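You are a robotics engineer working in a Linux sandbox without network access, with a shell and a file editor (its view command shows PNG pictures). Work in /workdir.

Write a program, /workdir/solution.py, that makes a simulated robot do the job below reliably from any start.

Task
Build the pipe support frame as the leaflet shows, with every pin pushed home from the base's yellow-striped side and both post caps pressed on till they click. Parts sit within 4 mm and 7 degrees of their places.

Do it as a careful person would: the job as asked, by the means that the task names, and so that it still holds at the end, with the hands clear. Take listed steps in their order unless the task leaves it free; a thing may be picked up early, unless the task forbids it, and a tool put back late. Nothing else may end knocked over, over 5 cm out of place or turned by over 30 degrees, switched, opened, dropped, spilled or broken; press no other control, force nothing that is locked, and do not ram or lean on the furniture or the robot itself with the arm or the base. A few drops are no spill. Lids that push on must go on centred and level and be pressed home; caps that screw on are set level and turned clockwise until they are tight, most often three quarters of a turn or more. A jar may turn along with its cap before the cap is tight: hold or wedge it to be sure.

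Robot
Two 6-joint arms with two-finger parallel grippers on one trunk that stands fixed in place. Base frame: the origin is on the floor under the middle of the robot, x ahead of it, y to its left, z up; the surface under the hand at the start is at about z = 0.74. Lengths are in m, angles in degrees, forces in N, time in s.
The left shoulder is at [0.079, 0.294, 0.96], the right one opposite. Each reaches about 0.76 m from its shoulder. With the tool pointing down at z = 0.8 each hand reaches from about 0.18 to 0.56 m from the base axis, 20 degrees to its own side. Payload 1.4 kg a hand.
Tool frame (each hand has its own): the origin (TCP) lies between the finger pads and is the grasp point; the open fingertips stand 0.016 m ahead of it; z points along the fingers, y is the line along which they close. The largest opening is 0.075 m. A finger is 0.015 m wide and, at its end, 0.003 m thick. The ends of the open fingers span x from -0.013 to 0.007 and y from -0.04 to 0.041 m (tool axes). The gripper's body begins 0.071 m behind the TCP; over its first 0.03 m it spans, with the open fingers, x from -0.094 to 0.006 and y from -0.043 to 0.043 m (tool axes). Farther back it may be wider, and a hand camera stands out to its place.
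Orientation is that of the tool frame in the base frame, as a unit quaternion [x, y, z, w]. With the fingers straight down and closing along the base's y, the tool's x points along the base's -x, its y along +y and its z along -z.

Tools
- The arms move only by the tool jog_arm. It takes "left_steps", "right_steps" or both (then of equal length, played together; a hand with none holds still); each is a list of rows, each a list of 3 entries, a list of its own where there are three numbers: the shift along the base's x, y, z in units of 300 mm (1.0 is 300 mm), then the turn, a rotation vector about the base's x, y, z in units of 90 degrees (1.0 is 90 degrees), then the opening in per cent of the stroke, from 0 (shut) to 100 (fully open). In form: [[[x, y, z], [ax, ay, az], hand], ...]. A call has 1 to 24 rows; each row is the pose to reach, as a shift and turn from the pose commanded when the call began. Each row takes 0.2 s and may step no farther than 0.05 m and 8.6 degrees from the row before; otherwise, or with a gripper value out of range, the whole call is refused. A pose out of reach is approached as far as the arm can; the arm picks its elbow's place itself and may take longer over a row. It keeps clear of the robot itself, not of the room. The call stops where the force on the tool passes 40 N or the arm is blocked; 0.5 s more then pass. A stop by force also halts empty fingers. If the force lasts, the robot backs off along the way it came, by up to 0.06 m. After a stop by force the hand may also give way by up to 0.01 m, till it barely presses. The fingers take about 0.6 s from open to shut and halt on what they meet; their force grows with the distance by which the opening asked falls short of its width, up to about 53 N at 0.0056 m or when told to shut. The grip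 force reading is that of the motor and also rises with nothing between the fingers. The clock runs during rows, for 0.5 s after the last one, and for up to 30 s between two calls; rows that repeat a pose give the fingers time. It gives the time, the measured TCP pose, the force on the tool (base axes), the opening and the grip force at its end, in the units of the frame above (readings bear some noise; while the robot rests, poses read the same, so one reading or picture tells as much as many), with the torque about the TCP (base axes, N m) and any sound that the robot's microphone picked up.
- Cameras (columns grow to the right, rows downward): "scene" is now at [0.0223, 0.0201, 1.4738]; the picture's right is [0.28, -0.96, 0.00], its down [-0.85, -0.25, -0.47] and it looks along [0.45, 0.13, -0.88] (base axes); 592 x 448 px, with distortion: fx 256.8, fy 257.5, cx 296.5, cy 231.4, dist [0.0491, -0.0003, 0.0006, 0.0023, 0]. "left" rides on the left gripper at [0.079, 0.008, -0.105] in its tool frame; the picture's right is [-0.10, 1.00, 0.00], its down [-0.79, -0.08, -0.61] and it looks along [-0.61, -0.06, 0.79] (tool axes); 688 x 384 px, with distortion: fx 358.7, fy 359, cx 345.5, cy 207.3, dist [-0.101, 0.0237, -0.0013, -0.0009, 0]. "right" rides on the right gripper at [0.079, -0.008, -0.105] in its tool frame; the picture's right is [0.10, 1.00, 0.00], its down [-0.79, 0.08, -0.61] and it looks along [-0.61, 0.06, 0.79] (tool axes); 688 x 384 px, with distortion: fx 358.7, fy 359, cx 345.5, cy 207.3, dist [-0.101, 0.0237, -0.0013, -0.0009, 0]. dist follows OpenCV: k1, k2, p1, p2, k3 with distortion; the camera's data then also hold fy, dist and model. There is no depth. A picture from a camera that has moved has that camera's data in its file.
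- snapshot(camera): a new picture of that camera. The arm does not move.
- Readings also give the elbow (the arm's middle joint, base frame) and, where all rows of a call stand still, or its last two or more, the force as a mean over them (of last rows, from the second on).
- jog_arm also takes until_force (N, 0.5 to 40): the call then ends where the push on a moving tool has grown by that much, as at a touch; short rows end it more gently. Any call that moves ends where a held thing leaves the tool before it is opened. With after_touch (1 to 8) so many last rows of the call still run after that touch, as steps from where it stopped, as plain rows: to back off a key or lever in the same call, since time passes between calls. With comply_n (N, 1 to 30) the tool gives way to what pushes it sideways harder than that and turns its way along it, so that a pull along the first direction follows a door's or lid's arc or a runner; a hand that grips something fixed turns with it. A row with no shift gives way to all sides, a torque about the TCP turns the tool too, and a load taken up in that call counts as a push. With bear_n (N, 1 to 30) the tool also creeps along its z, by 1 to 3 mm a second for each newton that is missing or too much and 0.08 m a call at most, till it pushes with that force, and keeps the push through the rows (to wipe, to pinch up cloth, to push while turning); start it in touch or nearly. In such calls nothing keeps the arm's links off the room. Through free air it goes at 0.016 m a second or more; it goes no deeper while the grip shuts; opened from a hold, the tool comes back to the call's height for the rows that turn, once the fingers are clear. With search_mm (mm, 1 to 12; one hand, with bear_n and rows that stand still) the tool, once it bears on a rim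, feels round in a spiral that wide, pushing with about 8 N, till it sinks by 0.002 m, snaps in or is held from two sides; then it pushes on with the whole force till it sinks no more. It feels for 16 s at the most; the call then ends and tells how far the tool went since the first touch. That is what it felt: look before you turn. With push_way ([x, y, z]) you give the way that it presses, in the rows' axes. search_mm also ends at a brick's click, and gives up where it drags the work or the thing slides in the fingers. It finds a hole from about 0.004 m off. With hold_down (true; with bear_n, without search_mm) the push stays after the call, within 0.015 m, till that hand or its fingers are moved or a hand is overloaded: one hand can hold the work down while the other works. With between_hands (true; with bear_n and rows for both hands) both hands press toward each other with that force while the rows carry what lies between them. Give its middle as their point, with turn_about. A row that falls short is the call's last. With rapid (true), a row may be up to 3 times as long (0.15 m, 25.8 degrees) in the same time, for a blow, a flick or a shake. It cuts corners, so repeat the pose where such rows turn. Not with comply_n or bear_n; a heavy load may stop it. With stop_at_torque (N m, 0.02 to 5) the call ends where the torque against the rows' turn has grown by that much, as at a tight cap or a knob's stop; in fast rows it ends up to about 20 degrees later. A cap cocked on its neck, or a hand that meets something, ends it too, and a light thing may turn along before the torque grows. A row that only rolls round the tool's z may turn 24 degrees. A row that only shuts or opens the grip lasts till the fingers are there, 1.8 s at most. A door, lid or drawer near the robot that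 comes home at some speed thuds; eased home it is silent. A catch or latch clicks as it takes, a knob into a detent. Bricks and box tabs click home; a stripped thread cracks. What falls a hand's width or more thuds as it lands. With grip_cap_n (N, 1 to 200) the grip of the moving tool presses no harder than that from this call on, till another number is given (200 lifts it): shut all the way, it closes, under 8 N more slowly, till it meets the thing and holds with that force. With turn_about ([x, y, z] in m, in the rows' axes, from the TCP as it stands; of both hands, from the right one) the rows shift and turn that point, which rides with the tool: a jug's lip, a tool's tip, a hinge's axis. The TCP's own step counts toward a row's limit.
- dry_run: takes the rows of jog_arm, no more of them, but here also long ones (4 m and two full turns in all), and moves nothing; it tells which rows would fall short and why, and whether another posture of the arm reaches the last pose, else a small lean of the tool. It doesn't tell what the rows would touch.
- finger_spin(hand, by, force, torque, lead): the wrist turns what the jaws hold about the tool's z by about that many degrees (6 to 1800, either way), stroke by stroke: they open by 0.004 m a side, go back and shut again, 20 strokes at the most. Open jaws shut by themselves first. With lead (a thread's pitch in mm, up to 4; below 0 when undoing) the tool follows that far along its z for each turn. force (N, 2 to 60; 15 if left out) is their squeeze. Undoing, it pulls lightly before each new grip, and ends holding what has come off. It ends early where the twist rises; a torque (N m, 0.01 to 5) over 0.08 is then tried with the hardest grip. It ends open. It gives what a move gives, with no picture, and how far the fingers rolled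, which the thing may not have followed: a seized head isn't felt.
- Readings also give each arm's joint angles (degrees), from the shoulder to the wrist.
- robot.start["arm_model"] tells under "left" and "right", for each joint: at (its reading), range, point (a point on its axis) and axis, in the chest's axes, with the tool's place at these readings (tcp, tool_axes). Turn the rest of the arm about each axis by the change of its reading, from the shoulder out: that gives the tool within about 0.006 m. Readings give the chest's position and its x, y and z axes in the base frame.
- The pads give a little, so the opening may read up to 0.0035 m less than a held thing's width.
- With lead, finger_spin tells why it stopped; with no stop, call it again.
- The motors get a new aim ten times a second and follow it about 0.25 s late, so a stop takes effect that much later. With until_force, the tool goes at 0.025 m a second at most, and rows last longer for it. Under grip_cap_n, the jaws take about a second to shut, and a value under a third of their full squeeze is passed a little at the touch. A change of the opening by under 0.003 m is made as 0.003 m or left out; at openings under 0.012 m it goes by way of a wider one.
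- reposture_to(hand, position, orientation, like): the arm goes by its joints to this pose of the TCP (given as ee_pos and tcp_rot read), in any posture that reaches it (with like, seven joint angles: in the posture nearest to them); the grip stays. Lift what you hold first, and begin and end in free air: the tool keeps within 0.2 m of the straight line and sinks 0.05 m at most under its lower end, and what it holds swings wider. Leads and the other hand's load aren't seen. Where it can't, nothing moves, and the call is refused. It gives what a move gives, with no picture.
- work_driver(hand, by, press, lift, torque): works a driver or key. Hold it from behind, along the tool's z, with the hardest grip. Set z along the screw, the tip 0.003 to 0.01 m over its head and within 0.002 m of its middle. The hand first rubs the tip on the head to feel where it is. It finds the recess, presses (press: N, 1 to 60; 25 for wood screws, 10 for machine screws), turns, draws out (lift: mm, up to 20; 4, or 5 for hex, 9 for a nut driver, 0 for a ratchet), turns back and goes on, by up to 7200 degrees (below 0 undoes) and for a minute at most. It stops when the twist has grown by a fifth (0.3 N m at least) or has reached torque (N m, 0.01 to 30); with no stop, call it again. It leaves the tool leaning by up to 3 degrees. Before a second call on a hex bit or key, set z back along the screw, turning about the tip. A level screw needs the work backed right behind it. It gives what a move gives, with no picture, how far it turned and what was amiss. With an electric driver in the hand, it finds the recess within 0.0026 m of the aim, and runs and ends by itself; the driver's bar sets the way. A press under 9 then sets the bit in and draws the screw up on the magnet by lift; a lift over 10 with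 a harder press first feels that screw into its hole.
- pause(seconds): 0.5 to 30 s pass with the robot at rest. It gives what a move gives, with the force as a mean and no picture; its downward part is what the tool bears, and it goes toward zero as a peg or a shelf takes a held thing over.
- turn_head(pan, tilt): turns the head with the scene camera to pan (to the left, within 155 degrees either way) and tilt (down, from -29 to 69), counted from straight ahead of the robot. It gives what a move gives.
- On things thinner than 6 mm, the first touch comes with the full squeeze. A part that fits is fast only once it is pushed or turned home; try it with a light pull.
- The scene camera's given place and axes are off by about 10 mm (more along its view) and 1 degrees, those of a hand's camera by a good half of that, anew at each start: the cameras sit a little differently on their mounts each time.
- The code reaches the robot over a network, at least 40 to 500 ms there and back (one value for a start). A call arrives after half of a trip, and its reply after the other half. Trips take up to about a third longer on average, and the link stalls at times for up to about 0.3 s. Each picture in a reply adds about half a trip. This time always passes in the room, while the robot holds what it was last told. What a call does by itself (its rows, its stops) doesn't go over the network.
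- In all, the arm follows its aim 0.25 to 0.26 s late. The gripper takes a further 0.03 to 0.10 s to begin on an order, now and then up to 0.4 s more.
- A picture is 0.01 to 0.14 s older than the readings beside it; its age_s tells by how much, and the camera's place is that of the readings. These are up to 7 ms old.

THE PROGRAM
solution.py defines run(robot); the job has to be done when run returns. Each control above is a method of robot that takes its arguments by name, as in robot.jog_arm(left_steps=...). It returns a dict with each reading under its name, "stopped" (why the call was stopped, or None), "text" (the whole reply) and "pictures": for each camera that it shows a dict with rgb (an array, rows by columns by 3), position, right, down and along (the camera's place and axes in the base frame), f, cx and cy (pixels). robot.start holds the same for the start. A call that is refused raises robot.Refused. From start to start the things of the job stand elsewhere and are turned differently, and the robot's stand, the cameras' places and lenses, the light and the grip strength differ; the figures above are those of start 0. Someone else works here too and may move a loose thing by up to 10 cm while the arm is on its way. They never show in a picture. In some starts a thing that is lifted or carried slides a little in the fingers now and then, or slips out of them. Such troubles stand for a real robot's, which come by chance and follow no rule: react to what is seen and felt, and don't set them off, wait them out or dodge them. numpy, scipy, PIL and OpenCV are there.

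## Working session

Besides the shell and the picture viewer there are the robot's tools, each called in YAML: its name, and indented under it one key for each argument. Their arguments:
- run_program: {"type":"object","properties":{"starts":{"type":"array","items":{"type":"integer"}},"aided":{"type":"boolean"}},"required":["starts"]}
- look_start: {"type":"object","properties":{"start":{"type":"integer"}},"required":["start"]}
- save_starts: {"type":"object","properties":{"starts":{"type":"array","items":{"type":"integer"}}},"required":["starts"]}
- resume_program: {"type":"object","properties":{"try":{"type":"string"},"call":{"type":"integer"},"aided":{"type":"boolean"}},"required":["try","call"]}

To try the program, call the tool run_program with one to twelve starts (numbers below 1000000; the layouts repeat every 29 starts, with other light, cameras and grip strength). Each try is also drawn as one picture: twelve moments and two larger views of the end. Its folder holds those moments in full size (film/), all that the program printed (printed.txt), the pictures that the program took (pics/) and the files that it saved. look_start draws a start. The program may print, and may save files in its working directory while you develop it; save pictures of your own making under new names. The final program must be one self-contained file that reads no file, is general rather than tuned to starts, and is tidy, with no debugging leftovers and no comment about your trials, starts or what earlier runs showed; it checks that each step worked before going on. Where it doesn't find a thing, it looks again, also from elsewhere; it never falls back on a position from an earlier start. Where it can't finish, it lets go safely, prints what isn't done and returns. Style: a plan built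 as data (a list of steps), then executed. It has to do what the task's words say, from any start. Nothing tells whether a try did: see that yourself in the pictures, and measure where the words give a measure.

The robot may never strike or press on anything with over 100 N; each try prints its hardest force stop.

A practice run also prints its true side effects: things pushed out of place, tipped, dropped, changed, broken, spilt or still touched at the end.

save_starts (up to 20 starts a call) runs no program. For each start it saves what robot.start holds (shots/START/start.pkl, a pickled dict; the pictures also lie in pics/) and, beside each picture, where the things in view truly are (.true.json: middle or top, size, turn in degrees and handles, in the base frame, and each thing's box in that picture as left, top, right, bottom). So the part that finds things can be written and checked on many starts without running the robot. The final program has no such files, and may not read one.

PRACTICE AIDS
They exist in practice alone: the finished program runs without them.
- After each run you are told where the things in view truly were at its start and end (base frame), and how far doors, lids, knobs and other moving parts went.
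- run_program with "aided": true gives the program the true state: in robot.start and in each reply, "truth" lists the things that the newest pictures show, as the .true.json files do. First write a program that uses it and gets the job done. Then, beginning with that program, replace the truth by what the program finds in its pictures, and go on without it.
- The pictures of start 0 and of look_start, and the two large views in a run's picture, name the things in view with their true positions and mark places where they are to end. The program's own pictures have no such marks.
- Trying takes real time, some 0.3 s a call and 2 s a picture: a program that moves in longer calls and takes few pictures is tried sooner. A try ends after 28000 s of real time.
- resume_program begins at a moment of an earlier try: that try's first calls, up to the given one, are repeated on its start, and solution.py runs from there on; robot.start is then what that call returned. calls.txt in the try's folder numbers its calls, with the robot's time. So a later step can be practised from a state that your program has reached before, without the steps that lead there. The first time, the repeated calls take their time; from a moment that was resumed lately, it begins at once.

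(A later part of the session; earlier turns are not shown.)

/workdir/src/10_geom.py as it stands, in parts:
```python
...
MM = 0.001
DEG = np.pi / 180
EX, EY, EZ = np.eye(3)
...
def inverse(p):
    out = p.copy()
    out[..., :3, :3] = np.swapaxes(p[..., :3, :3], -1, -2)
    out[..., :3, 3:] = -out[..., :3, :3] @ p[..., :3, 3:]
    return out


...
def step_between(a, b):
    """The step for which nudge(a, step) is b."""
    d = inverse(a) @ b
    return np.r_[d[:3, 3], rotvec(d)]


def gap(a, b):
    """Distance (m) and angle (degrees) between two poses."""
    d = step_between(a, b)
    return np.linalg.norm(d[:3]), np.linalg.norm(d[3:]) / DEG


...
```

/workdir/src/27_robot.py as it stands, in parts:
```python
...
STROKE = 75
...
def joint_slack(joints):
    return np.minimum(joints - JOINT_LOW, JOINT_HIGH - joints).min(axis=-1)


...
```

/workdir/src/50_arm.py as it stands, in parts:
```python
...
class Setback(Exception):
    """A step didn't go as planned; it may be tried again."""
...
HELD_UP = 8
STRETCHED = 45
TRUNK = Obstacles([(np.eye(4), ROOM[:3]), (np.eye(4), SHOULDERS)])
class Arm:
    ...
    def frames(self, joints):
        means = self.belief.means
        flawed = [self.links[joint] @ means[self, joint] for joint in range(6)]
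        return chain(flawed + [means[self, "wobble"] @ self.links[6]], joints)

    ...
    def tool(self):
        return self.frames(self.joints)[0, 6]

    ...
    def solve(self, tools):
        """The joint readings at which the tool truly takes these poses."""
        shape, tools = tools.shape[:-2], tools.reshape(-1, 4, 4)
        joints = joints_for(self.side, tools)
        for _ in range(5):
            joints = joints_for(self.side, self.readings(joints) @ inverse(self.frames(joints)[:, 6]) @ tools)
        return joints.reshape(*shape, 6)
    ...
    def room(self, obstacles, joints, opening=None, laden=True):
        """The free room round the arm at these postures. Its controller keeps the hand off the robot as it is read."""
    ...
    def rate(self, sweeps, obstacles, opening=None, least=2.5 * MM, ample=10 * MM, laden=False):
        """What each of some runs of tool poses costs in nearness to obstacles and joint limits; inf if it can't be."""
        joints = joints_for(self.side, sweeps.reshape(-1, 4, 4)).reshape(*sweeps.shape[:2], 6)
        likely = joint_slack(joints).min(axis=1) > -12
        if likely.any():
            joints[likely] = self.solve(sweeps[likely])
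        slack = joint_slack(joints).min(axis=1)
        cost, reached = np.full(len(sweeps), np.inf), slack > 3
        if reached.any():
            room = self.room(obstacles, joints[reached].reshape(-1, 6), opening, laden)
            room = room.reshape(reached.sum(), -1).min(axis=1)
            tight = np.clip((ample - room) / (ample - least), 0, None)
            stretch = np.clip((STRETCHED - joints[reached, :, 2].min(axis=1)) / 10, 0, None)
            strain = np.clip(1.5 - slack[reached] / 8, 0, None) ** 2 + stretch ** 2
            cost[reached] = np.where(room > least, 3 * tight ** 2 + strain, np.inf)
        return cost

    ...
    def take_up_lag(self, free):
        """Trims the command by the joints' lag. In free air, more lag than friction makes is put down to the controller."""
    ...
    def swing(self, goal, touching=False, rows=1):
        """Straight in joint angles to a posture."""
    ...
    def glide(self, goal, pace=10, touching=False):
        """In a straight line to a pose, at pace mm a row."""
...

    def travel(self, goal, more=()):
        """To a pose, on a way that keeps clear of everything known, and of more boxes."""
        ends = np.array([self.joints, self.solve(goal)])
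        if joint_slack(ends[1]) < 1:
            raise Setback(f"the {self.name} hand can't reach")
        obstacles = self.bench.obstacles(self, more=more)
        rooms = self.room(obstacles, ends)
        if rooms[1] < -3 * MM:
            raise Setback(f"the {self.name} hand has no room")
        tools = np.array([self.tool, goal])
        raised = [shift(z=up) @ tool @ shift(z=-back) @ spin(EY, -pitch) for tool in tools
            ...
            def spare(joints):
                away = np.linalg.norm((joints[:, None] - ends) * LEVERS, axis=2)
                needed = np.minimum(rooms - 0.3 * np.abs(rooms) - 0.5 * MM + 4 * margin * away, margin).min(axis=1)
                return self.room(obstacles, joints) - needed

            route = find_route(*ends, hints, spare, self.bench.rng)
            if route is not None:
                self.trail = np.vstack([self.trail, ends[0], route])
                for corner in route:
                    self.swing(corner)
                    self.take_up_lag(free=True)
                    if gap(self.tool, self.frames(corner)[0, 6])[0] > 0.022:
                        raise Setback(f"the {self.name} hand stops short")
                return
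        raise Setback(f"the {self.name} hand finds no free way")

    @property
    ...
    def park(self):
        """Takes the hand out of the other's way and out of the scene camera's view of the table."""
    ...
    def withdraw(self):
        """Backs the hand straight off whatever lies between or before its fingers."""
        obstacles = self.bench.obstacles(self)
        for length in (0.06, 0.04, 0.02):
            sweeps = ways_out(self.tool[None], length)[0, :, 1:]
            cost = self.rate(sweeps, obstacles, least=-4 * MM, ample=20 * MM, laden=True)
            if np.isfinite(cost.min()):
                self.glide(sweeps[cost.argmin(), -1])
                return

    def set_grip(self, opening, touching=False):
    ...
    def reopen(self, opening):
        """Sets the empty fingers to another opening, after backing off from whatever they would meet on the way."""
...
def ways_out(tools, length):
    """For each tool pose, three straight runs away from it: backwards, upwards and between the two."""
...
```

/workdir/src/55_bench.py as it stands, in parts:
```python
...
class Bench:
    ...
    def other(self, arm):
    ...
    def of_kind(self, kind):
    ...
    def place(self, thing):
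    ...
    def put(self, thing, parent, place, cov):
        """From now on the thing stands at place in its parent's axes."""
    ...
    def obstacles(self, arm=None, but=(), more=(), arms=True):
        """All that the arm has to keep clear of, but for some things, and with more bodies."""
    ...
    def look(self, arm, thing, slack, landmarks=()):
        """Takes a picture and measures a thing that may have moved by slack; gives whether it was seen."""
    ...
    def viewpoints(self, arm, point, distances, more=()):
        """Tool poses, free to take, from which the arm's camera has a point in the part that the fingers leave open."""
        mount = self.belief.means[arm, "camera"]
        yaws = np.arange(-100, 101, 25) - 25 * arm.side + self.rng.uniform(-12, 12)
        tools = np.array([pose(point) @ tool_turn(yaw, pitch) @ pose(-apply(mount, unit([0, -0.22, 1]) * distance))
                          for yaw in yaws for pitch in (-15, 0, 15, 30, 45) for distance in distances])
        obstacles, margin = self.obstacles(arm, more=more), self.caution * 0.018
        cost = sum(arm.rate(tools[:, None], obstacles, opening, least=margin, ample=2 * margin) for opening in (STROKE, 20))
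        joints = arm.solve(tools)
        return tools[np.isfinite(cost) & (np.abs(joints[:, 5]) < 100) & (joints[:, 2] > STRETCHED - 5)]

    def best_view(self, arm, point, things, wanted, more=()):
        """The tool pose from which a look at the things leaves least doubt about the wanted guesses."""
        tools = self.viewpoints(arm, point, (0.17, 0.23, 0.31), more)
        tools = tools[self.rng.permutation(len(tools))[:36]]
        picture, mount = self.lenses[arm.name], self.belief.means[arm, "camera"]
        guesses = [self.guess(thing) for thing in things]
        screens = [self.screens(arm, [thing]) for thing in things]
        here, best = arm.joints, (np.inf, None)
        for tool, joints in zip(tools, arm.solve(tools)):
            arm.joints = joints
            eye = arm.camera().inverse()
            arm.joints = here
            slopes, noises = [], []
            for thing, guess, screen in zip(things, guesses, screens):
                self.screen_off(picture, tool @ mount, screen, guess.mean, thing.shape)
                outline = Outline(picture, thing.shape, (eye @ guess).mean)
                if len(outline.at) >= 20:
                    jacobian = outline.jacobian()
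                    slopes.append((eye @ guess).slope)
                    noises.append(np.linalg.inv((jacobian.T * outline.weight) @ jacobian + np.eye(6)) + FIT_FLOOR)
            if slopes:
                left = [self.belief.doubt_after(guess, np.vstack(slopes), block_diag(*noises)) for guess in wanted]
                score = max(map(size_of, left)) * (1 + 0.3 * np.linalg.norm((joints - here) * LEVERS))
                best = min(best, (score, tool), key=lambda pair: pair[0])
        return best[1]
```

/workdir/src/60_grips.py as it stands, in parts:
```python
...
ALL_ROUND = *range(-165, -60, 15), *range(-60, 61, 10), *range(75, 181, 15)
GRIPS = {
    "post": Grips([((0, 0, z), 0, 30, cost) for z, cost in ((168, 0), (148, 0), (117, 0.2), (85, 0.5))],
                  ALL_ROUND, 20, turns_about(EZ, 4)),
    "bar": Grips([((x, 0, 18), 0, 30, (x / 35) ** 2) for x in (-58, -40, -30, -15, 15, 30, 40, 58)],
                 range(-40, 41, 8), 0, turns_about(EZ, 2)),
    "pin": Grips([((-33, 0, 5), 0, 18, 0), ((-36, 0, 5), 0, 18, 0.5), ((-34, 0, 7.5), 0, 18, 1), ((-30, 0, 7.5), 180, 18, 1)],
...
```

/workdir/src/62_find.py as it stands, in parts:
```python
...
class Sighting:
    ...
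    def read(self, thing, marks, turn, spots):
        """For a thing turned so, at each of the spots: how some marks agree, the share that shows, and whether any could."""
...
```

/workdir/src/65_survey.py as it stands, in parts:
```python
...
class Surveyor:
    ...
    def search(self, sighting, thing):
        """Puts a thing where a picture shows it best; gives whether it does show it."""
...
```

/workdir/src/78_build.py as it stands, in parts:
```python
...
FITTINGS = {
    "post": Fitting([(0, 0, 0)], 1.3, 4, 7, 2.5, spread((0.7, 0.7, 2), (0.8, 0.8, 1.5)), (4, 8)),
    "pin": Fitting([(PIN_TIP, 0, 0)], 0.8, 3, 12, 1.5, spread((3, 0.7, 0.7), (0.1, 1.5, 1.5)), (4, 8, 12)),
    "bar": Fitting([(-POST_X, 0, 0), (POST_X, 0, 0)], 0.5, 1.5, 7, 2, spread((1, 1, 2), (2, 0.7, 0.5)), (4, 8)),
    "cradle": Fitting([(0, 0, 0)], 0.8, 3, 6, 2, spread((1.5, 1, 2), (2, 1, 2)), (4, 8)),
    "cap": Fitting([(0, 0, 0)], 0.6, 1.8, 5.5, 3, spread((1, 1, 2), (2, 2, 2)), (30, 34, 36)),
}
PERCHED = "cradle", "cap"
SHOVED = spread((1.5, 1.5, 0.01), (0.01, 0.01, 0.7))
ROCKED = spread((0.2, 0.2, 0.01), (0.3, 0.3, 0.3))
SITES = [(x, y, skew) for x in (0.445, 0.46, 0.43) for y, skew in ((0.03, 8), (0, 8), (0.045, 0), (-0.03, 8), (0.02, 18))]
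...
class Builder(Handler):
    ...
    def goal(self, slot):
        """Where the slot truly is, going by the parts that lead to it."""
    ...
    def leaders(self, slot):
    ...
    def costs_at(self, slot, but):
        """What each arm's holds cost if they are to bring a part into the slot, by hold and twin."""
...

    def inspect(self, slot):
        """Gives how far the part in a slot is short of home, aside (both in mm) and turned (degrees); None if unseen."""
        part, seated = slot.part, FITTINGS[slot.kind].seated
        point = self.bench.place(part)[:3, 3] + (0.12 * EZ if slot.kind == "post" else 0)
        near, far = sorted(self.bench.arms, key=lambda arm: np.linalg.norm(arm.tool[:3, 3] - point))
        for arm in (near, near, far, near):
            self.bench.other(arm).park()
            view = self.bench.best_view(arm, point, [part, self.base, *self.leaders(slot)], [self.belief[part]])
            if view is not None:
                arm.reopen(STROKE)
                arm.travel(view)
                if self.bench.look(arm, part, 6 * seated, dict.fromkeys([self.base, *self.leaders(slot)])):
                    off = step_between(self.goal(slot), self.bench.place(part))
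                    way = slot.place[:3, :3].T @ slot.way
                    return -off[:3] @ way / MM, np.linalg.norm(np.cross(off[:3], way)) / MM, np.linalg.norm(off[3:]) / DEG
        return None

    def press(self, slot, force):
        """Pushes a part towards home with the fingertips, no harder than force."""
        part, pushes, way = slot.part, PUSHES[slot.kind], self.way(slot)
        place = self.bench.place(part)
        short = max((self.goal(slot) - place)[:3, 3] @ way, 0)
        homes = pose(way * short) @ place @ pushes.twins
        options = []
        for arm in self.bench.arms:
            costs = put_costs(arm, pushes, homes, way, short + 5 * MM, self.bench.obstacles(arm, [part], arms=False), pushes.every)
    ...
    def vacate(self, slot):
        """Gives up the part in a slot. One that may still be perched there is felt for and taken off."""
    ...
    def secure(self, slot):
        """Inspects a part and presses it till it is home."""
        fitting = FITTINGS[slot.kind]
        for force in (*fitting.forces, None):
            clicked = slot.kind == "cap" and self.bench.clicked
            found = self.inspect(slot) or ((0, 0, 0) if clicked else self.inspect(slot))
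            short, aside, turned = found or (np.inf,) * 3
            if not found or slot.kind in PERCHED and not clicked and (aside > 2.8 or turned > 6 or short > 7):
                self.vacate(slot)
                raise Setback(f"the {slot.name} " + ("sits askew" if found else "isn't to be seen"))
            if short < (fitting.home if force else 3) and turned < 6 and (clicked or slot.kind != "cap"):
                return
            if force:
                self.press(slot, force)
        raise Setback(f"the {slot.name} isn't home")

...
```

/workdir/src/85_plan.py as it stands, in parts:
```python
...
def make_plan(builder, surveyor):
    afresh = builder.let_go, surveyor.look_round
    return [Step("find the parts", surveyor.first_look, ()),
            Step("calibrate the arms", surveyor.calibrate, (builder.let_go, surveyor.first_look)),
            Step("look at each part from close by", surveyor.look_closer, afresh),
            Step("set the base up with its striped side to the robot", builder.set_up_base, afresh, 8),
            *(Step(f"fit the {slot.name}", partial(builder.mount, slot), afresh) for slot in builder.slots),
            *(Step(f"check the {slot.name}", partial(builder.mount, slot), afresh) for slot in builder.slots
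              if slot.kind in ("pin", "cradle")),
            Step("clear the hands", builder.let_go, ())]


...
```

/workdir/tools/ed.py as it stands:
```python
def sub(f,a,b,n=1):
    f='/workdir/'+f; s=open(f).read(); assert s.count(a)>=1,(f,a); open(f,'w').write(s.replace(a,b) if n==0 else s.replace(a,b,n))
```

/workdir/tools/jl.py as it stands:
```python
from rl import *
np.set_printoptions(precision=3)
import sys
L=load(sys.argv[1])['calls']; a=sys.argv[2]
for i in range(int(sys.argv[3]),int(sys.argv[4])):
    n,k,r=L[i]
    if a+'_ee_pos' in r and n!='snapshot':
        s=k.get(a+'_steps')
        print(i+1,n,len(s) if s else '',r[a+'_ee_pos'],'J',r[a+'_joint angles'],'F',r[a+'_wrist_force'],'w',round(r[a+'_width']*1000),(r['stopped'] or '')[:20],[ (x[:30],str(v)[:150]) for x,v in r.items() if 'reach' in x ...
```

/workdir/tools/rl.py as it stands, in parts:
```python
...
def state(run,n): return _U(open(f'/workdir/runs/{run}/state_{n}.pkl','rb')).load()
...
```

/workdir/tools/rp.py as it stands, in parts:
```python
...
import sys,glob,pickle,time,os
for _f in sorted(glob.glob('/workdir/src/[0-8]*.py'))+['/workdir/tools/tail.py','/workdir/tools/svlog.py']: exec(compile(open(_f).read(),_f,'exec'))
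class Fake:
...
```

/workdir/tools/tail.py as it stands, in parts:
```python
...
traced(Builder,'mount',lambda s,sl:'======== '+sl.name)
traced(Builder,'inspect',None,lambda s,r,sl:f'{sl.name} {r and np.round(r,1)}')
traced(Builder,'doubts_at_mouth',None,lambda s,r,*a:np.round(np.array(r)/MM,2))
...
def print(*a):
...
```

```bash
cd /workdir && cat tools/rl.py | head -40; ls runs/029_start1044/*.pkl; cat > /tmp/t1.py <<'EOF'
import sys; sys.path.insert(0,'tools')
exec(open('tools/rl.py').read())
B,loc=state('029_start1044',952); b=B.bench
slot=loc['slot']; arm=loc['arm']
print(loc['cost'])
g=GRIPS['cradle']
print('hold now',inverse(b.belief.means[arm.load]).round(3)); print(g.holds[39].round(3))
sw=loc['sweeps']
for t in range(2):
    J=arm.solve(sw[t]); print(J.round(0), joint_slack(J).round(1), (arm.room(b.obstacles(arm,arms=False),J,arm.width+8,False)/MM).round(1))
c=B.costs_at(slot,[p for p in b.of_kind('cradle')])
leans=list(ALL_ROUND)
for a in c:
    for i in np.flatnonzero(np.isfinite(c[a].min(axis=1))): print(a.name,i,i//len(leans),leans[i%len(leans)],c[a][i].round(1))
EOF
tools/py /tmp/t1.py
```

```text
import sys,pickle,glob,numpy as np
sys.path.insert(0,'/workdir/tools')
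from dev import *
np.set_printoptions(precision=1,suppress=True,linewidth=200)
def load(run):
    d=glob.glob(f'/workdir/runs/{int(run):03d}_*')[0] if '_' not in str(run) else '/workdir/runs/'+run
    return pickle.load(open(d+'/log.pkl','rb'))
def rd(r,n): return pose(r[n+'_ee_pos'],Rotation.from_quat(r[n+'_tcp_rot']).as_matrix())
import dev
class _U(pickle.Unpickler):
    def persistent_load(s,i):
        if i.startswith('S:'): return SHAPES[i[2:]]
        if i.startswith('C:'): return getattr(dev,i[2:])
        return (lambda p:np.ones(p.shape[:-1],bool)) if i=='lambda' else None
def state(run,n): return _U(open(f'/workdir/runs/{run}/state_{n}.pkl','rb')).load()
def plan_view(bench,extra=(),pts=(),name='a'):
    S=900; im=np.full((int(.85*S),int(1.5*S),3),255,np.uint8); px=lambda p:np.c_[(.75-p[:,1])*S,(.9-p[:,0])*S].astype(np.int32)
    def dr(bodies,col,t=1):
        for P,bulk in bodies:
            for b in bulk: cv2.polylines(im,[cv2.convexHull(px(apply(P,list(itertools.product(*b)))))],True,col,t)
    dr(extra,(200,200,255)); dr([(np.eye(4),ROOM[:1])]+bench.keep_out,(150,150,150)); dr(bench.bodies(bench.things),(0,0,0),2)
    for p in pts: cv2.circle(im,tuple(px(np.array([p]))[0].tolist()),3,(0,160,0),-1)
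    cv2.imwrite(f'/workdir/view/{name}.png',cv2.resize(im,None,fx=.7,fy=.7,interpolation=cv2.INTER_AREA))
def fresh(b):
    for a in b.bench.arms: a.parking=shift(0.16,0.5*a.side,1.0)@tool_turn(60*a.side,10)
    return b
runs/029_start1044/log.pkl
runs/029_start1044/state_1015.pkl
runs/029_start1044/state_1046.pkl
runs/029_start1044/state_1073.pkl
runs/029_start1044/state_222.pkl
runs/029_start1044/state_952.pkl
runs/029_start1044/state_984.pkl
[inf inf]
hold now [[ 0.  -1.   0.   0. ]
 [-0.9 -0.  -0.3  0. ]
 [ 0.3 -0.  -0.9  0. ]
 [ 0.   0.   0.   1. ]]
[[-0.  -1.  -0.   0. ]
 [-0.9  0.  -0.3  0. ]
 [ 0.3  0.  -0.9  0. ]
 [ 0.   0.   0.   1. ]]
[[ 37.  80.  14. 105.  75.  49.]
 [ 37.  79.  14. 106.  75.  49.]
 [ 37.  78.  14. 107.  75.  49.]] [-17.1 -18.2 -19.2] [-40.9 -42.1 -35.8]
[[  54.   64.   36.   76.  105. -113.]
 [  54.   65.   31.   79.  105. -113.]
 [  54.   67.   25.   84.  105. -113.]] [5. 5. 3.] [ 4.9 16.9 28.9]
left 41 1 0 [1.3 inf]
left 42 1 10 [2.1 inf]
left 43 1 20 [2.7 inf]
left 47 1 60 [2.6 inf]
left 48 1 75 [1.5 inf]
right 36 1 -50 [inf 2.9]
right 37 1 -40 [inf 1.4]
right 38 1 -30 [inf 1.7]
right 39 1 -20 [inf 4.9]
right 47 1 60 [2.6 inf]
right 48 1 75 [1.5 inf]
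right 49 1 90 [1.5 inf]
```

```bash
cd /workdir && tools/py - <<'EOF'
import glob,re,collections,numpy as np
D=collections.defaultdict(list)
for f in sorted(glob.glob('runs/02[2-9]_*/notes.txt')):
    L=[l for l in open(f) if re.search(r'\] (take|set_down|mount) ',l)]
    for a,b in zip(L,L[1:]):
        m=re.search(r'take (\w+) (\w+) cost ([\d.]+) hold (\d+).*lean (\d+)',a)
        if m and 'set_down' not in b: D[m[2]].append((float(m[3]),int(m[4]),f[5:18]))
for k,v in D.items():
    c=np.array([x[0] for x in v]); print(k,len(c),np.percentile(c,[10,50,75,90,97,100]).round(1), collections.Counter(x[1] for x in v).most_common(8)); print('   ',sorted(v)[-6:])
EOF
tools/py tools/jl.py 029_start287 right 518 527; tools/py tools/jl.py 029_start287 right 1005 1014
```

```text
post 51 [0.5 0.5 0.5 0.8 1.  2.8] [(15, 24), (16, 9), (44, 6), (18, 4), (46, 2), (43, 2), (17, 2), (76, 1)]
    [(0.8, 18, '022_start231/'), (0.8, 18, '023_start221/'), (0.8, 18, '023_start223/'), (0.8, 46, '023_start215/'), (1.2, 46, '022_start218/'), (2.8, 76, '022_start218/')]
pin 142 [1.8 2.8 4.2 4.8 5.6 6.9] [(28, 51), (19, 27), (30, 21), (29, 12), (31, 7), (37, 6), (18, 5), (16, 4)]
    [(5.1, 28, '024_start256/'), (5.7, 37, '022_start203/'), (5.7, 38, '022_start208/'), (6.1, 37, '022_start203/'), (6.9, 29, '022_start218/'), (6.9, 37, '029_start287/')]
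bar 50 [1.4 2.  2.6 5.  6.9 7.4] [(14, 24), (42, 8), (41, 7), (32, 2), (5, 1), (21, 1), (43, 1), (47, 1)]
    [(5.0, 47, '022_start208/'), (5.3, 21, '022_start203/'), (6.1, 31, '023_start223/'), (6.6, 5, '022_start203/'), (7.2, 70, '022_start231/'), (7.4, 7, '022_start218/')]
cradle 46 [0.8 2.6 2.9 4.  4.2 5.5] [(16, 10), (42, 9), (17, 8), (43, 7), (41, 6), (11, 2), (40, 1), (14, 1)]
    [(4.0, 41, '024_start259/'), (4.0, 43, '023_start223/'), (4.1, 18, '029_start282/'), (4.1, 40, '022_start203/'), (4.2, 17, '023_start219/'), (5.5, 43, '022_start206/')]
cap 46 [1.  1.4 1.6 2.1 2.3 2.4] [(15, 19), (14, 7), (11, 5), (12, 3), (17, 3), (16, 3), (18, 3), (10, 3)]
    [(2.1, 17, '022_start218/'), (2.1, 17, '023_start221/'), (2.1, 17, '024_start259/'), (2.2, 18, '022_start231/'), (2.3, 18, '024_start255/'), (2.4, 18, '029_start287/')]
519 jog_arm 1 [0.4404, 0.085, 0.8814] J [46.1, 56.9, 0.0, 42.8, 62.8, 104.4, 53.9] F [4.1, 4.5, 8.2] w 43  [] last [-0.0, -0.0, -0.002]
520 jog_arm 1 [0.4407, 0.0852, 0.8818] J [46.1, 57.3, 0.0, 41.9, 63.5, 104.4, 53.9] F [-8.9, -9.4, -1.5] w 43  [] last [0.0, 0.0, 0.003]
521 jog_arm 4 [0.4404, 0.0849, 0.8795] J [46.1, 57.3, 0.0, 42.4, 63.1, 104.4, 53.9] F [2.6, 3.3, 0.9] w 52  [] last [0.0, 0.0, 0.0]
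522 jog_arm 7 [0.4379, 0.1083, 0.9481] J [47.9, 58.8, 0.0, 25.1, 72.8, 104.6, 55.6] F [-5.9, -8.8, -3.5] w 52  [] last [-0.019, 0.004, 0.057]
523 jog_arm 4 [0.4404, 0.1095, 0.9424] J [47.9, 59.0, 0.0, 26.2, 71.5, 104.8, 55.4] F [5.8, 5.3, 1.8] w 75  [('right hand out of reach, appro', "row 1 (row 1: the arm can't take that pose from this posture; short by 0.0 m and 7.0 degrees)")] last [0.0, 0.0, 0.0]
524 pause  [0.4404, 0.1095, 0.9424] J [47.9, 59.0, 0.0, 26.2, 71.5, 104.8, 55.4] F [4.2, 4.3, 1.9] w 75  [] last 
525 jog_arm 4 [0.3722, 0.0485, 0.9361] J [48.1, 36.0, 0.0, 66.8, 59.1, 98.3, 33.7] F [6.3, 7.5, 0.3] w 75  [] last [-0.046, -0.038, 0.002]
526 jog_arm 7 [0.3603, 0.0495, 0.9972] J [49.3, 34.3, 0.0, 55.8, 70.3, 98.4, 34.5] F [-5.3, -6.4, -3.9] w 75  [] last [-0.015, -0.002, 0.058]
527 jog_arm 22 [0.3298, -0.457, 1.0274] J [-30.0, 2.4, 0.0, 91.0, 68.5, 91.8, 5.6] F [0.1, 0.2, -1.5] w 75  [] last [-0.03, -0.507, 0.031]
1007 jog_arm 13 [0.414, -0.0981, 0.8983] J [23.5, 26.1, 0.0, 91.3, 56.4, 89.9, 87.3] F [7.1, 2.4, 0.0] w 75  [] last [-0.133, 0.067, 0.011]
1009 jog_arm 9 [0.2525, -0.189, 0.8728] J [34.7, 20.3, 0.0, 111.4, 70.6, 109.1, 59.5] F [-1.1, -1.8, -0.7] w 75  [] last [-0.161, -0.091, -0.027]
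1010 jog_arm 15 [0.2487, -0.1227, 0.893] J [49.4, 14.6, 0.0, 109.8, 61.2, 95.0, -17.7] F [3.7, 3.0, -0.1] w 75  [] last [-0.004, 0.067, 0.021]
1012 jog_arm 7 [0.2603, -0.1853, 0.9111] J [30.1, 26.9, 0.0, 97.2, 82.0, 89.0, -5.6] F [-4.7, -3.1, -2.8] w 75  [] last [-0.004, -0.072, 0.033]
1013 jog_arm 17 [0.1307, -0.5298, 1.0227] J [-71.9, -7.6, 0.0, 101.0, 74.8, 88.5, -11.2] F [0.0, -4.6, 2.9] w 75  [] last [-0.113, -0.336, 0.097]
1014 turn_head  [0.1306, -0.5297, 1.0226] J [-71.9, -7.6, 0.0, 101.0, 74.8, 88.5, -10.9] F [-0.7, -2.4, 1.0] w 75  [] last 
```

```bash
cd /workdir && cat > /tmp/e5.py <<'EOF'
import sys; sys.path.insert(0,'tools')
from ed import sub
A='src/50_arm.py'
sub(A,'''        """What each of some runs of tool poses costs in nearness to obstacles and joint limits; inf if it can't be."""
''','''        """What each of some runs of tool poses costs in nearness to obstacles and joint limits; inf if it can't be.

        Moves that are planned ahead, with some room at the least, also keep farther from the joints' limits.
        """
''')
sub(A,'''        slack = joint_slack(joints).min(axis=1)
        cost, reached = np.full(len(sweeps), np.inf), slack > 3
''','''        slack, elbow = joint_slack(joints).min(axis=1), joints[..., 2].min(axis=1)
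        cost, reached = np.full(len(sweeps), np.inf), (slack > 3) & (elbow > STRETCHED) if least > 0 else slack > 1
''')
sub(A,'''            stretch = np.clip((STRETCHED - joints[reached, :, 2].min(axis=1)) / 10, 0, None)
            strain = np.clip(1.5 - slack[reached] / 8, 0, None) ** 2 + stretch ** 2
''','''            strain = np.clip([1.5 - slack / 8, 1 + (STRETCHED - elbow) / 10], 0, None)[:, reached]
''')
sub(A,'3 * tight ** 2 + strain, np.inf)','3 * tight ** 2 + (strain ** 2).sum(axis=0), np.inf)')
sub(A,'STRETCHED = 45','STRETCHED = 36')
sub(A,'''        obstacles = self.bench.obstacles(self)
        for length in (0.06, 0.04, 0.02):
            sweeps = ways_out(self.tool[None], length)[0, :, 1:]
            cost = self.rate(sweeps, obstacles, least=-4 * MM, ample=20 * MM, laden=True)
            if np.isfinite(cost.min()):
                self.glide(sweeps[cost.argmin(), -1])
                return
''','''        sweeps = np.vstack([ways_out(self.tool[None], length)[0, :, 1:] for length in (0.06, 0.04, 0.02)])
        cost = self.rate(sweeps, self.bench.obstacles(self), least=-4 * MM, ample=20 * MM, laden=True)
        if np.isfinite(cost.min()):
            self.glide(sweeps[(cost + np.repeat((0, 1.5, 3), 3)).argmin(), -1])
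''')
sub(A,'''    def travel(self, goal, more=()):
        """To a pose, on a way that keeps clear of everything known, and of more boxes."""
        ends''','''    def route(self, goal, more):
        """The postures at the corners of a way to a pose that keeps clear of everything known, and of more boxes."""
        ends''')
sub(A,'''                for corner in route:
                    self.swing(corner)
                    self.take_up_lag(free=True)
                    if gap(self.tool, self.frames(corner)[0, 6])[0] > 0.022:
                        raise Setback(f"the {self.name} hand stops short")
                return
        raise Setback(f"the {self.name} hand finds no free way")
''','''                return route
        raise Setback(f"the {self.name} hand finds no free way")

    def travel(self, goal, more=()):
        """Goes to a pose, and plans its way anew if it strays from it."""
        for _ in range(3):
            for corner in self.route(goal, more):
                self.swing(corner)
                self.take_up_lag(free=True)
                if gap(self.tool, self.frames(corner)[0, 6])[0] > 0.018:
                    break
            else:
                return
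        raise Setback(f"the {self.name} hand stops short")
''')
B='src/55_bench.py'
sub(B,'(joints[:, 2] > STRETCHED - 5)]','(joints[:, 2] > STRETCHED + 4)]')
sub(B,'''    def best_view(self, arm, point, things, wanted, more=()):
        """The tool pose from which a look at the things leaves least doubt about the wanted guesses."""
        tools = self.viewpoints(arm, point, (0.17, 0.23, 0.31), more)
''','''    def best_view(self, arm, point, things, wanted, more=(), unlike=()):
        """The tool pose, unlike some, from which a look at the things leaves least doubt about the wanted guesses."""
        tools = self.viewpoints(arm, point, (0.17, 0.23, 0.31), more)
        tools = tools[[all(gap(tool, other)[1] > 20 for other in unlike) for tool in tools]] if len(tools) else tools
''')
D='src/78_build.py'
s=open(D).read()
a=s.index('    def inspect(self, slot):'); b=s.index('    def press(self')
s=s[:a]+'''    def inspect(self, slot, views):
        """Gives how far the part in a slot is short of home, aside (both in mm) and turned (degrees); None if unseen.

        It is looked at from elsewhere than some views, to which the new ones are added.
        """
        part, around = slot.part, list(dict.fromkeys([self.base, *self.leaders(slot)]))
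        point = self.bench.place(part)[:3, 3] + (0.12 * EZ if slot.kind == "post" else 0)
        near, far = sorted(self.bench.arms, key=lambda arm: np.linalg.norm(arm.tool[:3, 3] - point))
        for arm in (near, near, far):
            self.bench.other(arm).park()
            view = self.bench.best_view(arm, point, [part, *around], [self.belief[part]], unlike=views)
            if view is not None:
                views.append(view)
                arm.reopen(STROKE)
                arm.travel(view)
                if self.bench.look(arm, part, 6 * FITTINGS[slot.kind].seated, around):
                    off = step_between(self.goal(slot), self.bench.place(part))
                    way = slot.place[:3, :3].T @ slot.way
                    return -off[:3] @ way / MM, np.linalg.norm(np.cross(off[:3], way)) / MM, np.linalg.norm(off[3:]) / DEG
        return None

    def examine(self, slot):
        """Inspects a part; gives how far it is short of home and turned. Two bad findings out of three give it up."""
        views, good, bad, expected = [], [], 0, self.belief.means[slot.part]
        while bad < 2:
            found = self.inspect(slot, views) or ((0, 0, 0) if self.clicked(slot) else None)
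            if found and (slot.kind not in PERCHED or self.clicked(slot) or all(np.less(found, ASKEW))):
                good.append(found)
                if len(good) > bad:
                    return np.mean(good, axis=0)[::2]
            else:
                bad += 1
            self.bench.put(slot.part, self.base, expected, FITTINGS[slot.kind].seated)
        self.vacate(slot)
        raise Setback(f"the {slot.name} doesn't sit in its place")

    def clicked(self, slot):
        return slot.kind == "cap" and self.bench.clicked

'''+s[b:]
a=s.index('            clicked = slot.kind == "cap"'); b=s.index('            if force:\n                self.press')
s=s[:a]+'''            short, turned = self.examine(slot)
            if short < (fitting.home if force else 3) and turned < 6 and (self.clicked(slot) or slot.kind != "cap"):
                return
'''+s[b:]
s=s.replace('PERCHED = "cradle", "cap"\n','PERCHED = "cradle", "cap"\nASKEW = 7, 2.8, 6\n')
open(D,'w').write(s)
sub('src/85_plan.py','''afresh) for slot in builder.slots
              if slot.kind in ("pin", "cradle")),''','''afresh)
              for kind in ("pin", "cradle") for slot in builder.slots if slot.kind == kind),''')
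sub('tools/tail.py',"lambda s,r,sl:f'{sl.name} {r and np.round(r,1)}'","lambda s,r,sl,*a:f'{sl.name} {r and np.round(r,1)}'")
EOF
tools/py /tmp/e5.py; tools/dv; cat /tmp/rp2.txt | grep -c . ; grep "FALSE\|MISS" /tmp/rp2.txt | cut -c1-250; grep -h FEW runs/029*/notes.txt | awk '{print $5,$6=="held"?"held":""}' | sort | uniq -c; tools/n 029_start1044 205 260 | cut -c1-200
```

```text
27
028_start1006 edges [0.8, 0.85, -0.47, 0.2] survey [-8. -4. -0.] 1 pics base d1 y-179 t0/0; MISS cap [0.32, -0.46, 0.75]; holder:1; cap:1
022_start231 edges [0.8, 0.84, -0.47, 0.2] survey [-5. -9.  0.] 1 pics post d9 y-0 t0/0; post d2 y11 t0/0; MISS cap [0.5, -0.33, 0.75]; cap:1
024_start256 edges [0.8, 0.85, -0.49, 0.2] survey [-4.  2.  0.] 1 pics pin d8 y-0 t90/90; pin d7 y-0 t90/90; post d3 y-5 t0/0; post d12 y-3 t0/0; FALSE holder [0.454, -0.258, 0.74]
024_start259 edges [0.8, 0.85, -0.4, 0.23] survey [ 1. 12. -0.] 1 pics post d2 y-7 t0/0; FALSE holder [0.576, -0.171, 0.74]
      3 bar 
      2 base 
      1 cap 
      2 holder 
      2 pin 
      6 post 
      5 rack 
[207] travel left [0.396, 0.193, 0.949]
[210]   inspect -> left post [1.  0.3 1.1]
[210] mount ======== right post
[210] take left post cost 0.5 hold 15 [  0.   0. 168.] lean 20 twin 0 cant 0 way 0
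[210] travel left [0.229, 0.06, 0.96]
[221] !! ['stopped in row 4 (left hand): the held thing left the tool; the commanded pose is now the measured one']
[222] PRINT fit the right post: stopped in row 4 (left hand): the held thing left the tool; the commanded pose is now the measured one
[223] travel left [0.16, 0.5, 1.0]
[226]   search 226 post new FOUND c0 [0.248, 0.068, 0.74] y13 t0 n212 sup 0.77 sur 2 col 0.52 sh 1.00 ok | [0.244, 0.072, 0.74] y78 t0 n212 sup 0.77 sur 2 col 0.49 sh 1.0
[226] peer_at post [0.245, 0.07, 0.74]
[226] travel right [0.293, -0.101, 0.925]
[229]   search 229 post old FOUND c1 [0.244, 0.072, 0.74] y78 t0 n318 sup 0.80 sur 2 col 0.87 sh 0.99 ok | [0.244, 0.068, 0.74] y0 t0 n308 sup 0.80 sur 4 col 0.87 sh 0.99
[229] mount ======== right post
[229] take left post cost 0.5 hold 15 [  0.   0. 168.] lean 20 twin 2 cant 0 way 0
[229] travel right [0.16, -0.5, 1.0]
[232] travel left [0.243, 0.091, 0.96]
[249]      truth-belief post [ 3.  3. -0.] tilt 1 0.7 yaw 88.0 -92.2
[249] travel left [0.423, 0.006, 0.982]
[251]      truth-belief post [ 2.  4. -0.] tilt 1 0.4 yaw 171.0 -9.1
[254]      truth-belief post [ 3.  4. -2.] tilt 1 0.1 yaw 172.0 -8.9
[254]   doubts_at_mouth -> [0.48]
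```

run_program:
  starts: [316,290,1052,1053,1057,1007]
  aided: true

```text
start 316: the program ran to its end; ended at 1413 s after 1057 calls; force stops 0; side effects: none; picture: runs/030_start316/film.png
truly, at the start (base frame, m): frame base middle [0.375, 0.03, 0.768], turned -86.0 degrees; frame post middle [0.609, 0.331, 0.835], turned -19.0 degrees; frame pin middle [0.388, 0.382, 0.763], turned -90.0 degrees; frame pin middle [0.388, 0.33, 0.763], turned -90.0 degrees; frame pin middle [0.388, 0.278, 0.763], turned -90.0 degrees; frame crossbar middle [0.279, 0.324, 0.755], turned -93.0 degrees; pipe cradle middle [0.665, 0.334, 0.755], turned -91.0 degrees; frame post middle [0.654, -0.233, 0.835], turned -3.0 degrees; frame pin middle [0.388, -0.218, 0.763], turned -90.0 degrees; frame pin middle [0.388, -0.27, 0.763], turned -90.0 degrees; frame pin middle [0.388, -0.322, 0.763], turned -90.0 degrees; frame crossbar middle [0.276, -0.281, 0.755], turned -100.0 degrees; pipe cradle middle [0.631, -0.291, 0.755], turned 176.0 degrees; post cap middle [0.569, 0.015, 0.751], turned 1.0 degrees; post cap middle [0.554, -0.342, 0.751], turned 34.0 degrees
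truly, at the end (base frame, m): frame base middle [0.436, 0.062, 0.768], turned -98.0 degrees; frame post middle [0.449, 0.161, 0.847], turned -8.0 degrees; frame pin middle [0.441, 0.162, 0.886], turned -98.0 degrees; frame pin middle [0.417, -0.036, 0.816], turned -98.0 degrees; frame pin middle [0.41, -0.036, 0.781], turned -101.0 degrees; frame crossbar middle [0.437, 0.062, 0.836], turned -97.0 degrees; pipe cradle middle [0.437, 0.061, 0.924], turned 83.0 degrees; frame post middle [0.424, -0.038, 0.847], turned -8.0 degrees; frame pin middle [0.441, 0.163, 0.816], turned -99.0 degrees; frame pin middle [0.436, 0.163, 0.782], turned -89.0 degrees; frame pin middle [0.415, -0.037, 0.886], turned -95.0 degrees; frame crossbar middle [0.437, 0.061, 0.906], turned -97.0 degrees; pipe cradle middle [0.438, 0.062, 0.854], turned 83.0 degrees; post cap middle [0.449, 0.161, 0.945], turned 82.0 degrees; post cap middle [0.424, -0.038, 0.945], turned 172.0 degrees; lock bolt middle [0.312, 0.594, 0.772], turned -90.0 degrees
survey [-5. -1. -0.] 22 pics pin d6 y-1 t91/90
[1057] The frame is built.
cpu 127 calls 1057

start 290: the program ran to its end; ended at 1394 s after 1096 calls; force stops 0; side effects: none; picture: runs/030_start290/film.png
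truly, at the start (base frame, m): frame base middle [0.394, 0.111, 0.768], turned -85.0 degrees; frame post middle [0.61, 0.326, 0.835], turned -10.0 degrees; frame pin middle [0.338, 0.432, 0.763], turned -90.0 degrees; frame pin middle [0.338, 0.38, 0.763], turned -90.0 degrees; frame pin middle [0.338, 0.328, 0.763], turned -90.0 degrees; frame crossbar middle [0.22, 0.391, 0.755], turned -92.0 degrees; pipe cradle middle [0.5, 0.008, 0.755], turned -98.0 degrees; frame post middle [0.277, 0.049, 0.835], turned -22.0 degrees; frame pin middle [0.338, -0.168, 0.763], turned -90.0 degrees; frame pin middle [0.338, -0.22, 0.763], turned -90.0 degrees; frame pin middle [0.338, -0.272, 0.763], turned -90.0 degrees; frame crossbar middle [0.192, -0.169, 0.755], turned -87.0 degrees; pipe cradle middle [0.494, -0.285, 0.755], turned 135.0 degrees; post cap middle [0.512, 0.415, 0.751], turned 144.0 degrees; post cap middle [0.291, -0.071, 0.751], turned 92.0 degrees; lock bolt middle [0.262, 0.644, 0.772], turned -90.0 degrees
truly, at the end (base frame, m): frame base middle [0.437, 0.111, 0.768], turned -99.0 degrees; frame post middle [0.453, 0.21, 0.847], turned -9.0 degrees; frame pin middle [0.413, 0.013, 0.886], turned -99.0 degrees; frame pin middle [0.445, 0.211, 0.886], turned -100.0 degrees; frame pin middle [0.445, 0.211, 0.816], turned -101.0 degrees; frame crossbar middle [0.437, 0.111, 0.836], turned -99.0 degrees; pipe cradle middle [0.437, 0.112, 0.854], turned -99.0 degrees; frame post middle [0.421, 0.012, 0.847], turned 81.0 degrees; frame pin middle [0.409, 0.014, 0.782], turned -91.0 degrees; frame pin middle [0.414, 0.013, 0.816], turned -100.0 degrees; frame pin middle [0.44, 0.211, 0.781], turned -90.0 degrees; frame crossbar middle [0.437, 0.111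, 0.906], turned -99.0 degrees; pipe cradle middle [0.438, 0.112, 0.924], turned -100.0 degrees; post cap middle [0.453, 0.21, 0.945], turned 171.0 degrees; post cap middle [0.421, 0.012, 0.945], turned 170.0 degrees; lock bolt middle [0.262, 0.644, 0.772], turned -90.0 degrees
survey [-1. -2. -1.] 22 pics 
[1096] The frame is built.
cpu 128 calls 1096

start 1052: the program ran to its end; ended at 1405 s after 962 calls; force stops 0; side effects: none; picture: runs/030_start1052/film.png
truly, at the start (base frame, m): frame base middle [0.357, -0.011, 0.768], turned -107.0 degrees; frame post middle [0.629, 0.226, 0.835], turned -159.0 degrees; frame pin middle [0.338, 0.332, 0.763], turned -90.0 degrees; frame pin middle [0.338, 0.28, 0.763], turned -90.0 degrees; frame pin middle [0.338, 0.228, 0.763], turned -90.0 degrees; frame crossbar middle [0.22, 0.295, 0.755], turned -79.0 degrees; pipe cradle middle [0.426, 0.465, 0.755], turned -161.0 degrees; frame post middle [0.582, -0.376, 0.835], turned 105.0 degrees; frame pin middle [0.338, -0.268, 0.763], turned -90.0 degrees; frame pin middle [0.338, -0.32, 0.763], turned -90.0 degrees; frame pin middle [0.338, -0.372, 0.763], turned -90.0 degrees; frame crossbar middle [0.218, -0.312, 0.755], turned -79.0 degrees; pipe cradle middle [0.481, -0.419, 0.755], turned -145.0 degrees; post cap middle [0.317, 0.396, 0.751], turned -83.0 degrees; post cap middle [0.46, -0.336, 0.751], turned 93.0 degrees; leaflet middle [0.633, -0.121, 0.873], turned -89.0 degrees
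truly, at the end (base frame, m): frame base middle [0.438, -0.051, 0.768], turned -82.0 degrees; frame post middle [0.425, 0.048, 0.847], turned 98.0 degrees; frame pin middle [0.417, 0.047, 0.886], turned -84.0 degrees; frame pin middle [0.417, 0.047, 0.816], turned -83.0 degrees; frame pin middle [0.413, 0.047, 0.782], turned -91.0 degrees; frame crossbar middle [0.438, -0.051, 0.836], turned 97.0 degrees; pipe cradle middle [0.438, -0.051, 0.924], turned -82.0 degrees; frame post middle [0.451, -0.151, 0.847], turned 97.0 degrees; frame pin middle [0.443, -0.152, 0.816], turned -83.0 degrees; frame pin middle [0.438, -0.153, 0.782], turned -91.0 degrees; frame pin middle [0.443, -0.152, 0.886], turned -82.0 degrees; frame crossbar middle [0.438, -0.051, 0.906], turned 97.0 degrees; pipe cradle middle [0.439, -0.051, 0.854], turned -82.0 degrees; post cap middle [0.425, 0.048, 0.945], turned -172.0 degrees; post cap middle [0.451, -0.151, 0.945], turned 97.0 degrees; lock bolt middle [0.262, 0.544, 0.772], turned -90.0 degrees
survey [-2. -1. -1.] 28 pics 
[962] The frame is built.
cpu 180 calls 962

start 1053: the program ran to its end; ended at 1591 s after 1122 calls; force stops 0; side effects: none; picture: runs/030_start1053/film.png
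truly, at the start (base frame, m): frame base middle [0.349, 0.084, 0.768], turned -15.0 degrees; frame post middle [0.432, 0.416, 0.835], turned -177.0 degrees; frame pin middle [0.338, 0.382, 0.763], turned -90.0 degrees; frame pin middle [0.338, 0.33, 0.763], turned -90.0 degrees; frame pin middle [0.338, 0.278, 0.763], turned -90.0 degrees; frame crossbar middle [0.234, 0.312, 0.755], turned -90.0 degrees; pipe cradle middle [0.492, 0.427, 0.755], turned -114.0 degrees; frame post middle [0.643, -0.368, 0.835], turned 165.0 degrees; frame pin middle [0.338, -0.218, 0.763], turned -90.0 degrees; frame pin middle [0.338, -0.27, 0.763], turned -90.0 degrees; frame pin middle [0.338, -0.322, 0.763], turned -90.0 degrees; frame crossbar middle [0.212, -0.254, 0.755], turned -84.0 degrees; pipe cradle middle [0.451, -0.297, 0.755], turned 18.0 degrees; post cap middle [0.541, 0.246, 0.751], turned 113.0 degrees; post cap middle [0.31, -0.065, 0.751], turned -167.0 degrees; lock bolt middle [0.328, 0.594, 0.772], turned -90.0 degrees
truly, at the end (base frame, m): frame base middle [0.454, 0.065, 0.768], turned -98.0 degrees; frame post middle [0.468, 0.164, 0.847], turned 82.0 degrees; frame pin middle [0.46, 0.166, 0.886], turned -98.0 degrees; frame pin middle [0.46, 0.165, 0.816], turned -98.0 degrees; frame pin middle [0.454, 0.166, 0.781], turned -99.0 degrees; frame crossbar middle [0.454, 0.066, 0.836], turned -98.0 degrees; pipe cradle middle [0.455, 0.065, 0.854], turned -98.0 degrees; frame post middle [0.44, -0.034, 0.847], turned 172.0 degrees; frame pin middle [0.427, -0.032, 0.782], turned -91.0 degrees; frame pin middle [0.433, -0.033, 0.816], turned -98.0 degrees; frame pin middle [0.432, -0.032, 0.886], turned -97.0 degrees; frame crossbar middle [0.454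, 0.066, 0.906], turned -98.0 degrees; pipe cradle middle [0.455, 0.066, 0.924], turned 82.0 degrees; post cap middle [0.44, -0.034, 0.945], turned 172.0 degrees; post cap middle [0.468, 0.164, 0.945], turned -98.0 degrees; lock bolt middle [0.262, 0.594, 0.772], turned -90.0 degrees
survey [ 5. -6. -0.] 22 pics 
[265] pin at 30 left post: the pin sits badly in the fingers
[819] upper crossbar: stopped in row 6 (right hand): the held thing left the
[1122] The frame is built.
cpu 134 calls 1122

start 1057: the program ran to its end; ended at 1252 s after 863 calls; force stops 0; side effects: none; picture: runs/030_start1057/film.png
truly, at the start (base frame, m): frame base middle [0.44, 0.103, 0.768], turned -94.0 degrees; frame post middle [0.55, 0.198, 0.835], turned -130.0 degrees; frame pin middle [0.388, 0.432, 0.763], turned -90.0 degrees; frame pin middle [0.388, 0.38, 0.763], turned -90.0 degrees; frame pin middle [0.388, 0.328, 0.763], turned -90.0 degrees; frame crossbar middle [0.282, 0.329, 0.755], turned -85.0 degrees; pipe cradle middle [0.595, 0.472, 0.755], turned 144.0 degrees; frame post middle [0.545, -0.302, 0.835], turned -105.0 degrees; frame pin middle [0.388, -0.168, 0.763], turned -90.0 degrees; frame pin middle [0.388, -0.22, 0.763], turned -90.0 degrees; frame pin middle [0.388, -0.272, 0.763], turned -90.0 degrees; frame crossbar middle [0.269, -0.236, 0.755], turned -96.0 degrees; pipe cradle middle [0.634, -0.29, 0.755], turned 135.0 degrees; post cap middle [0.352, 0.553, 0.751], turned 169.0 degrees; post cap middle [0.529, -0.076, 0.751], turned -96.0 degrees; leaflet middle [0.713, 0.198, 0.873], turned -87.0 degrees
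truly, at the end (base frame, m): frame base middle [0.44, 0.103, 0.768], turned -94.0 degrees; frame post middle [0.448, 0.203, 0.847], turned -94.0 degrees; frame pin middle [0.44, 0.203, 0.886], turned -94.0 degrees; frame pin middle [0.435, 0.203, 0.782], turned -96.0 degrees; frame pin middle [0.42, 0.004, 0.782], turned -95.0 degrees; frame crossbar middle [0.44, 0.103, 0.836], turned -95.0 degrees; pipe cradle middle [0.441, 0.102, 0.854], turned 85.0 degrees; frame post middle [0.432, 0.003, 0.847], turned -94.0 degrees; frame pin middle [0.425, 0.003, 0.816], turned -94.0 degrees; frame pin middle [0.44, 0.204, 0.816], turned -94.0 degrees; frame pin middle [0.425, 0.004, 0.886], turned -92.0 degrees; frame crossbar middle [0.44, 0.102, 0.906], turned -94.0 degrees; pipe cradle middle [0.441, 0.102, 0.924], turned -95.0 degrees; post cap middle [0.448, 0.203, 0.945], turned -94.0 degrees; post cap middle [0.432, 0.003, 0.945], turned 176.0 degrees; lock bolt middle [0.312, 0.644, 0.772], turned -90.0 degrees
survey [ 9.  1. -1.] 23 pics cradle d6 y-0 t0/0; cradle d6 y-0 t0/0; cap d9 y-1 t0/0
[863] The frame is built.
cpu 115 calls 863

start 1007: the program ran to its end; ended at 1496 s after 1029 calls; force stops 0; side effects: none; picture: runs/030_start1007/film.png
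truly, at the start (base frame, m): frame base middle [0.414, 0.093, 0.768], turned -91.0 degrees; frame post middle [0.416, 0.507, 0.835], turned -59.0 degrees; frame pin middle [0.388, 0.432, 0.763], turned -90.0 degrees; frame pin middle [0.388, 0.38, 0.763], turned -90.0 degrees; frame pin middle [0.388, 0.328, 0.763], turned -90.0 degrees; frame crossbar middle [0.29, 0.387, 0.755], turned -88.0 degrees; pipe cradle middle [0.535, 0.214, 0.755], turned -40.0 degrees; frame post middle [0.275, 0.04, 0.835], turned -105.0 degrees; frame pin middle [0.388, -0.168, 0.763], turned -90.0 degrees; frame pin middle [0.388, -0.22, 0.763], turned -90.0 degrees; frame pin middle [0.388, -0.272, 0.763], turned -90.0 degrees; frame crossbar middle [0.289, -0.245, 0.755], turned -84.0 degrees; pipe cradle middle [0.546, 0.02, 0.755], turned 173.0 degrees; post cap middle [0.569, 0.484, 0.751], turned 7.0 degrees; post cap middle [0.519, -0.34, 0.751], turned 50.0 degrees; lock bolt middle [0.378, 0.644, 0.772], turned -90.0 degrees
truly, at the end (base frame, m): frame base middle [0.443, 0.11, 0.768], turned -99.0 degrees; frame post middle [0.427, 0.011, 0.847], turned -99.0 degrees; frame pin middle [0.42, 0.012, 0.816], turned -99.0 degrees; frame pin middle [0.452, 0.209, 0.816], turned -99.0 degrees; frame pin middle [0.415, 0.012, 0.782], turned -101.0 degrees; frame crossbar middle [0.444, 0.11, 0.836], turned -99.0 degrees; pipe cradle middle [0.444, 0.108, 0.924], turned -98.0 degrees; frame post middle [0.459, 0.208, 0.847], turned 81.0 degrees; frame pin middle [0.446, 0.21, 0.781], turned -90.0 degrees; frame pin middle [0.452, 0.21, 0.886], turned -99.0 degrees; frame pin middle [0.42, 0.012, 0.886], turned -99.0 degrees; frame crossbar middle [0.443, 0.109, 0.906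], turned -99.0 degrees; pipe cradle middle [0.445, 0.109, 0.854], turned -99.0 degrees; post cap middle [0.459, 0.208, 0.945], turned -9.0 degrees; post cap middle [0.427, 0.011, 0.945], turned 81.0 degrees; lock bolt middle [0.312, 0.644, 0.772], turned -90.0 degrees
survey [-0. -2. -0.] 22 pics 
[1029] The frame is built.
cpu 130 calls 1029
```

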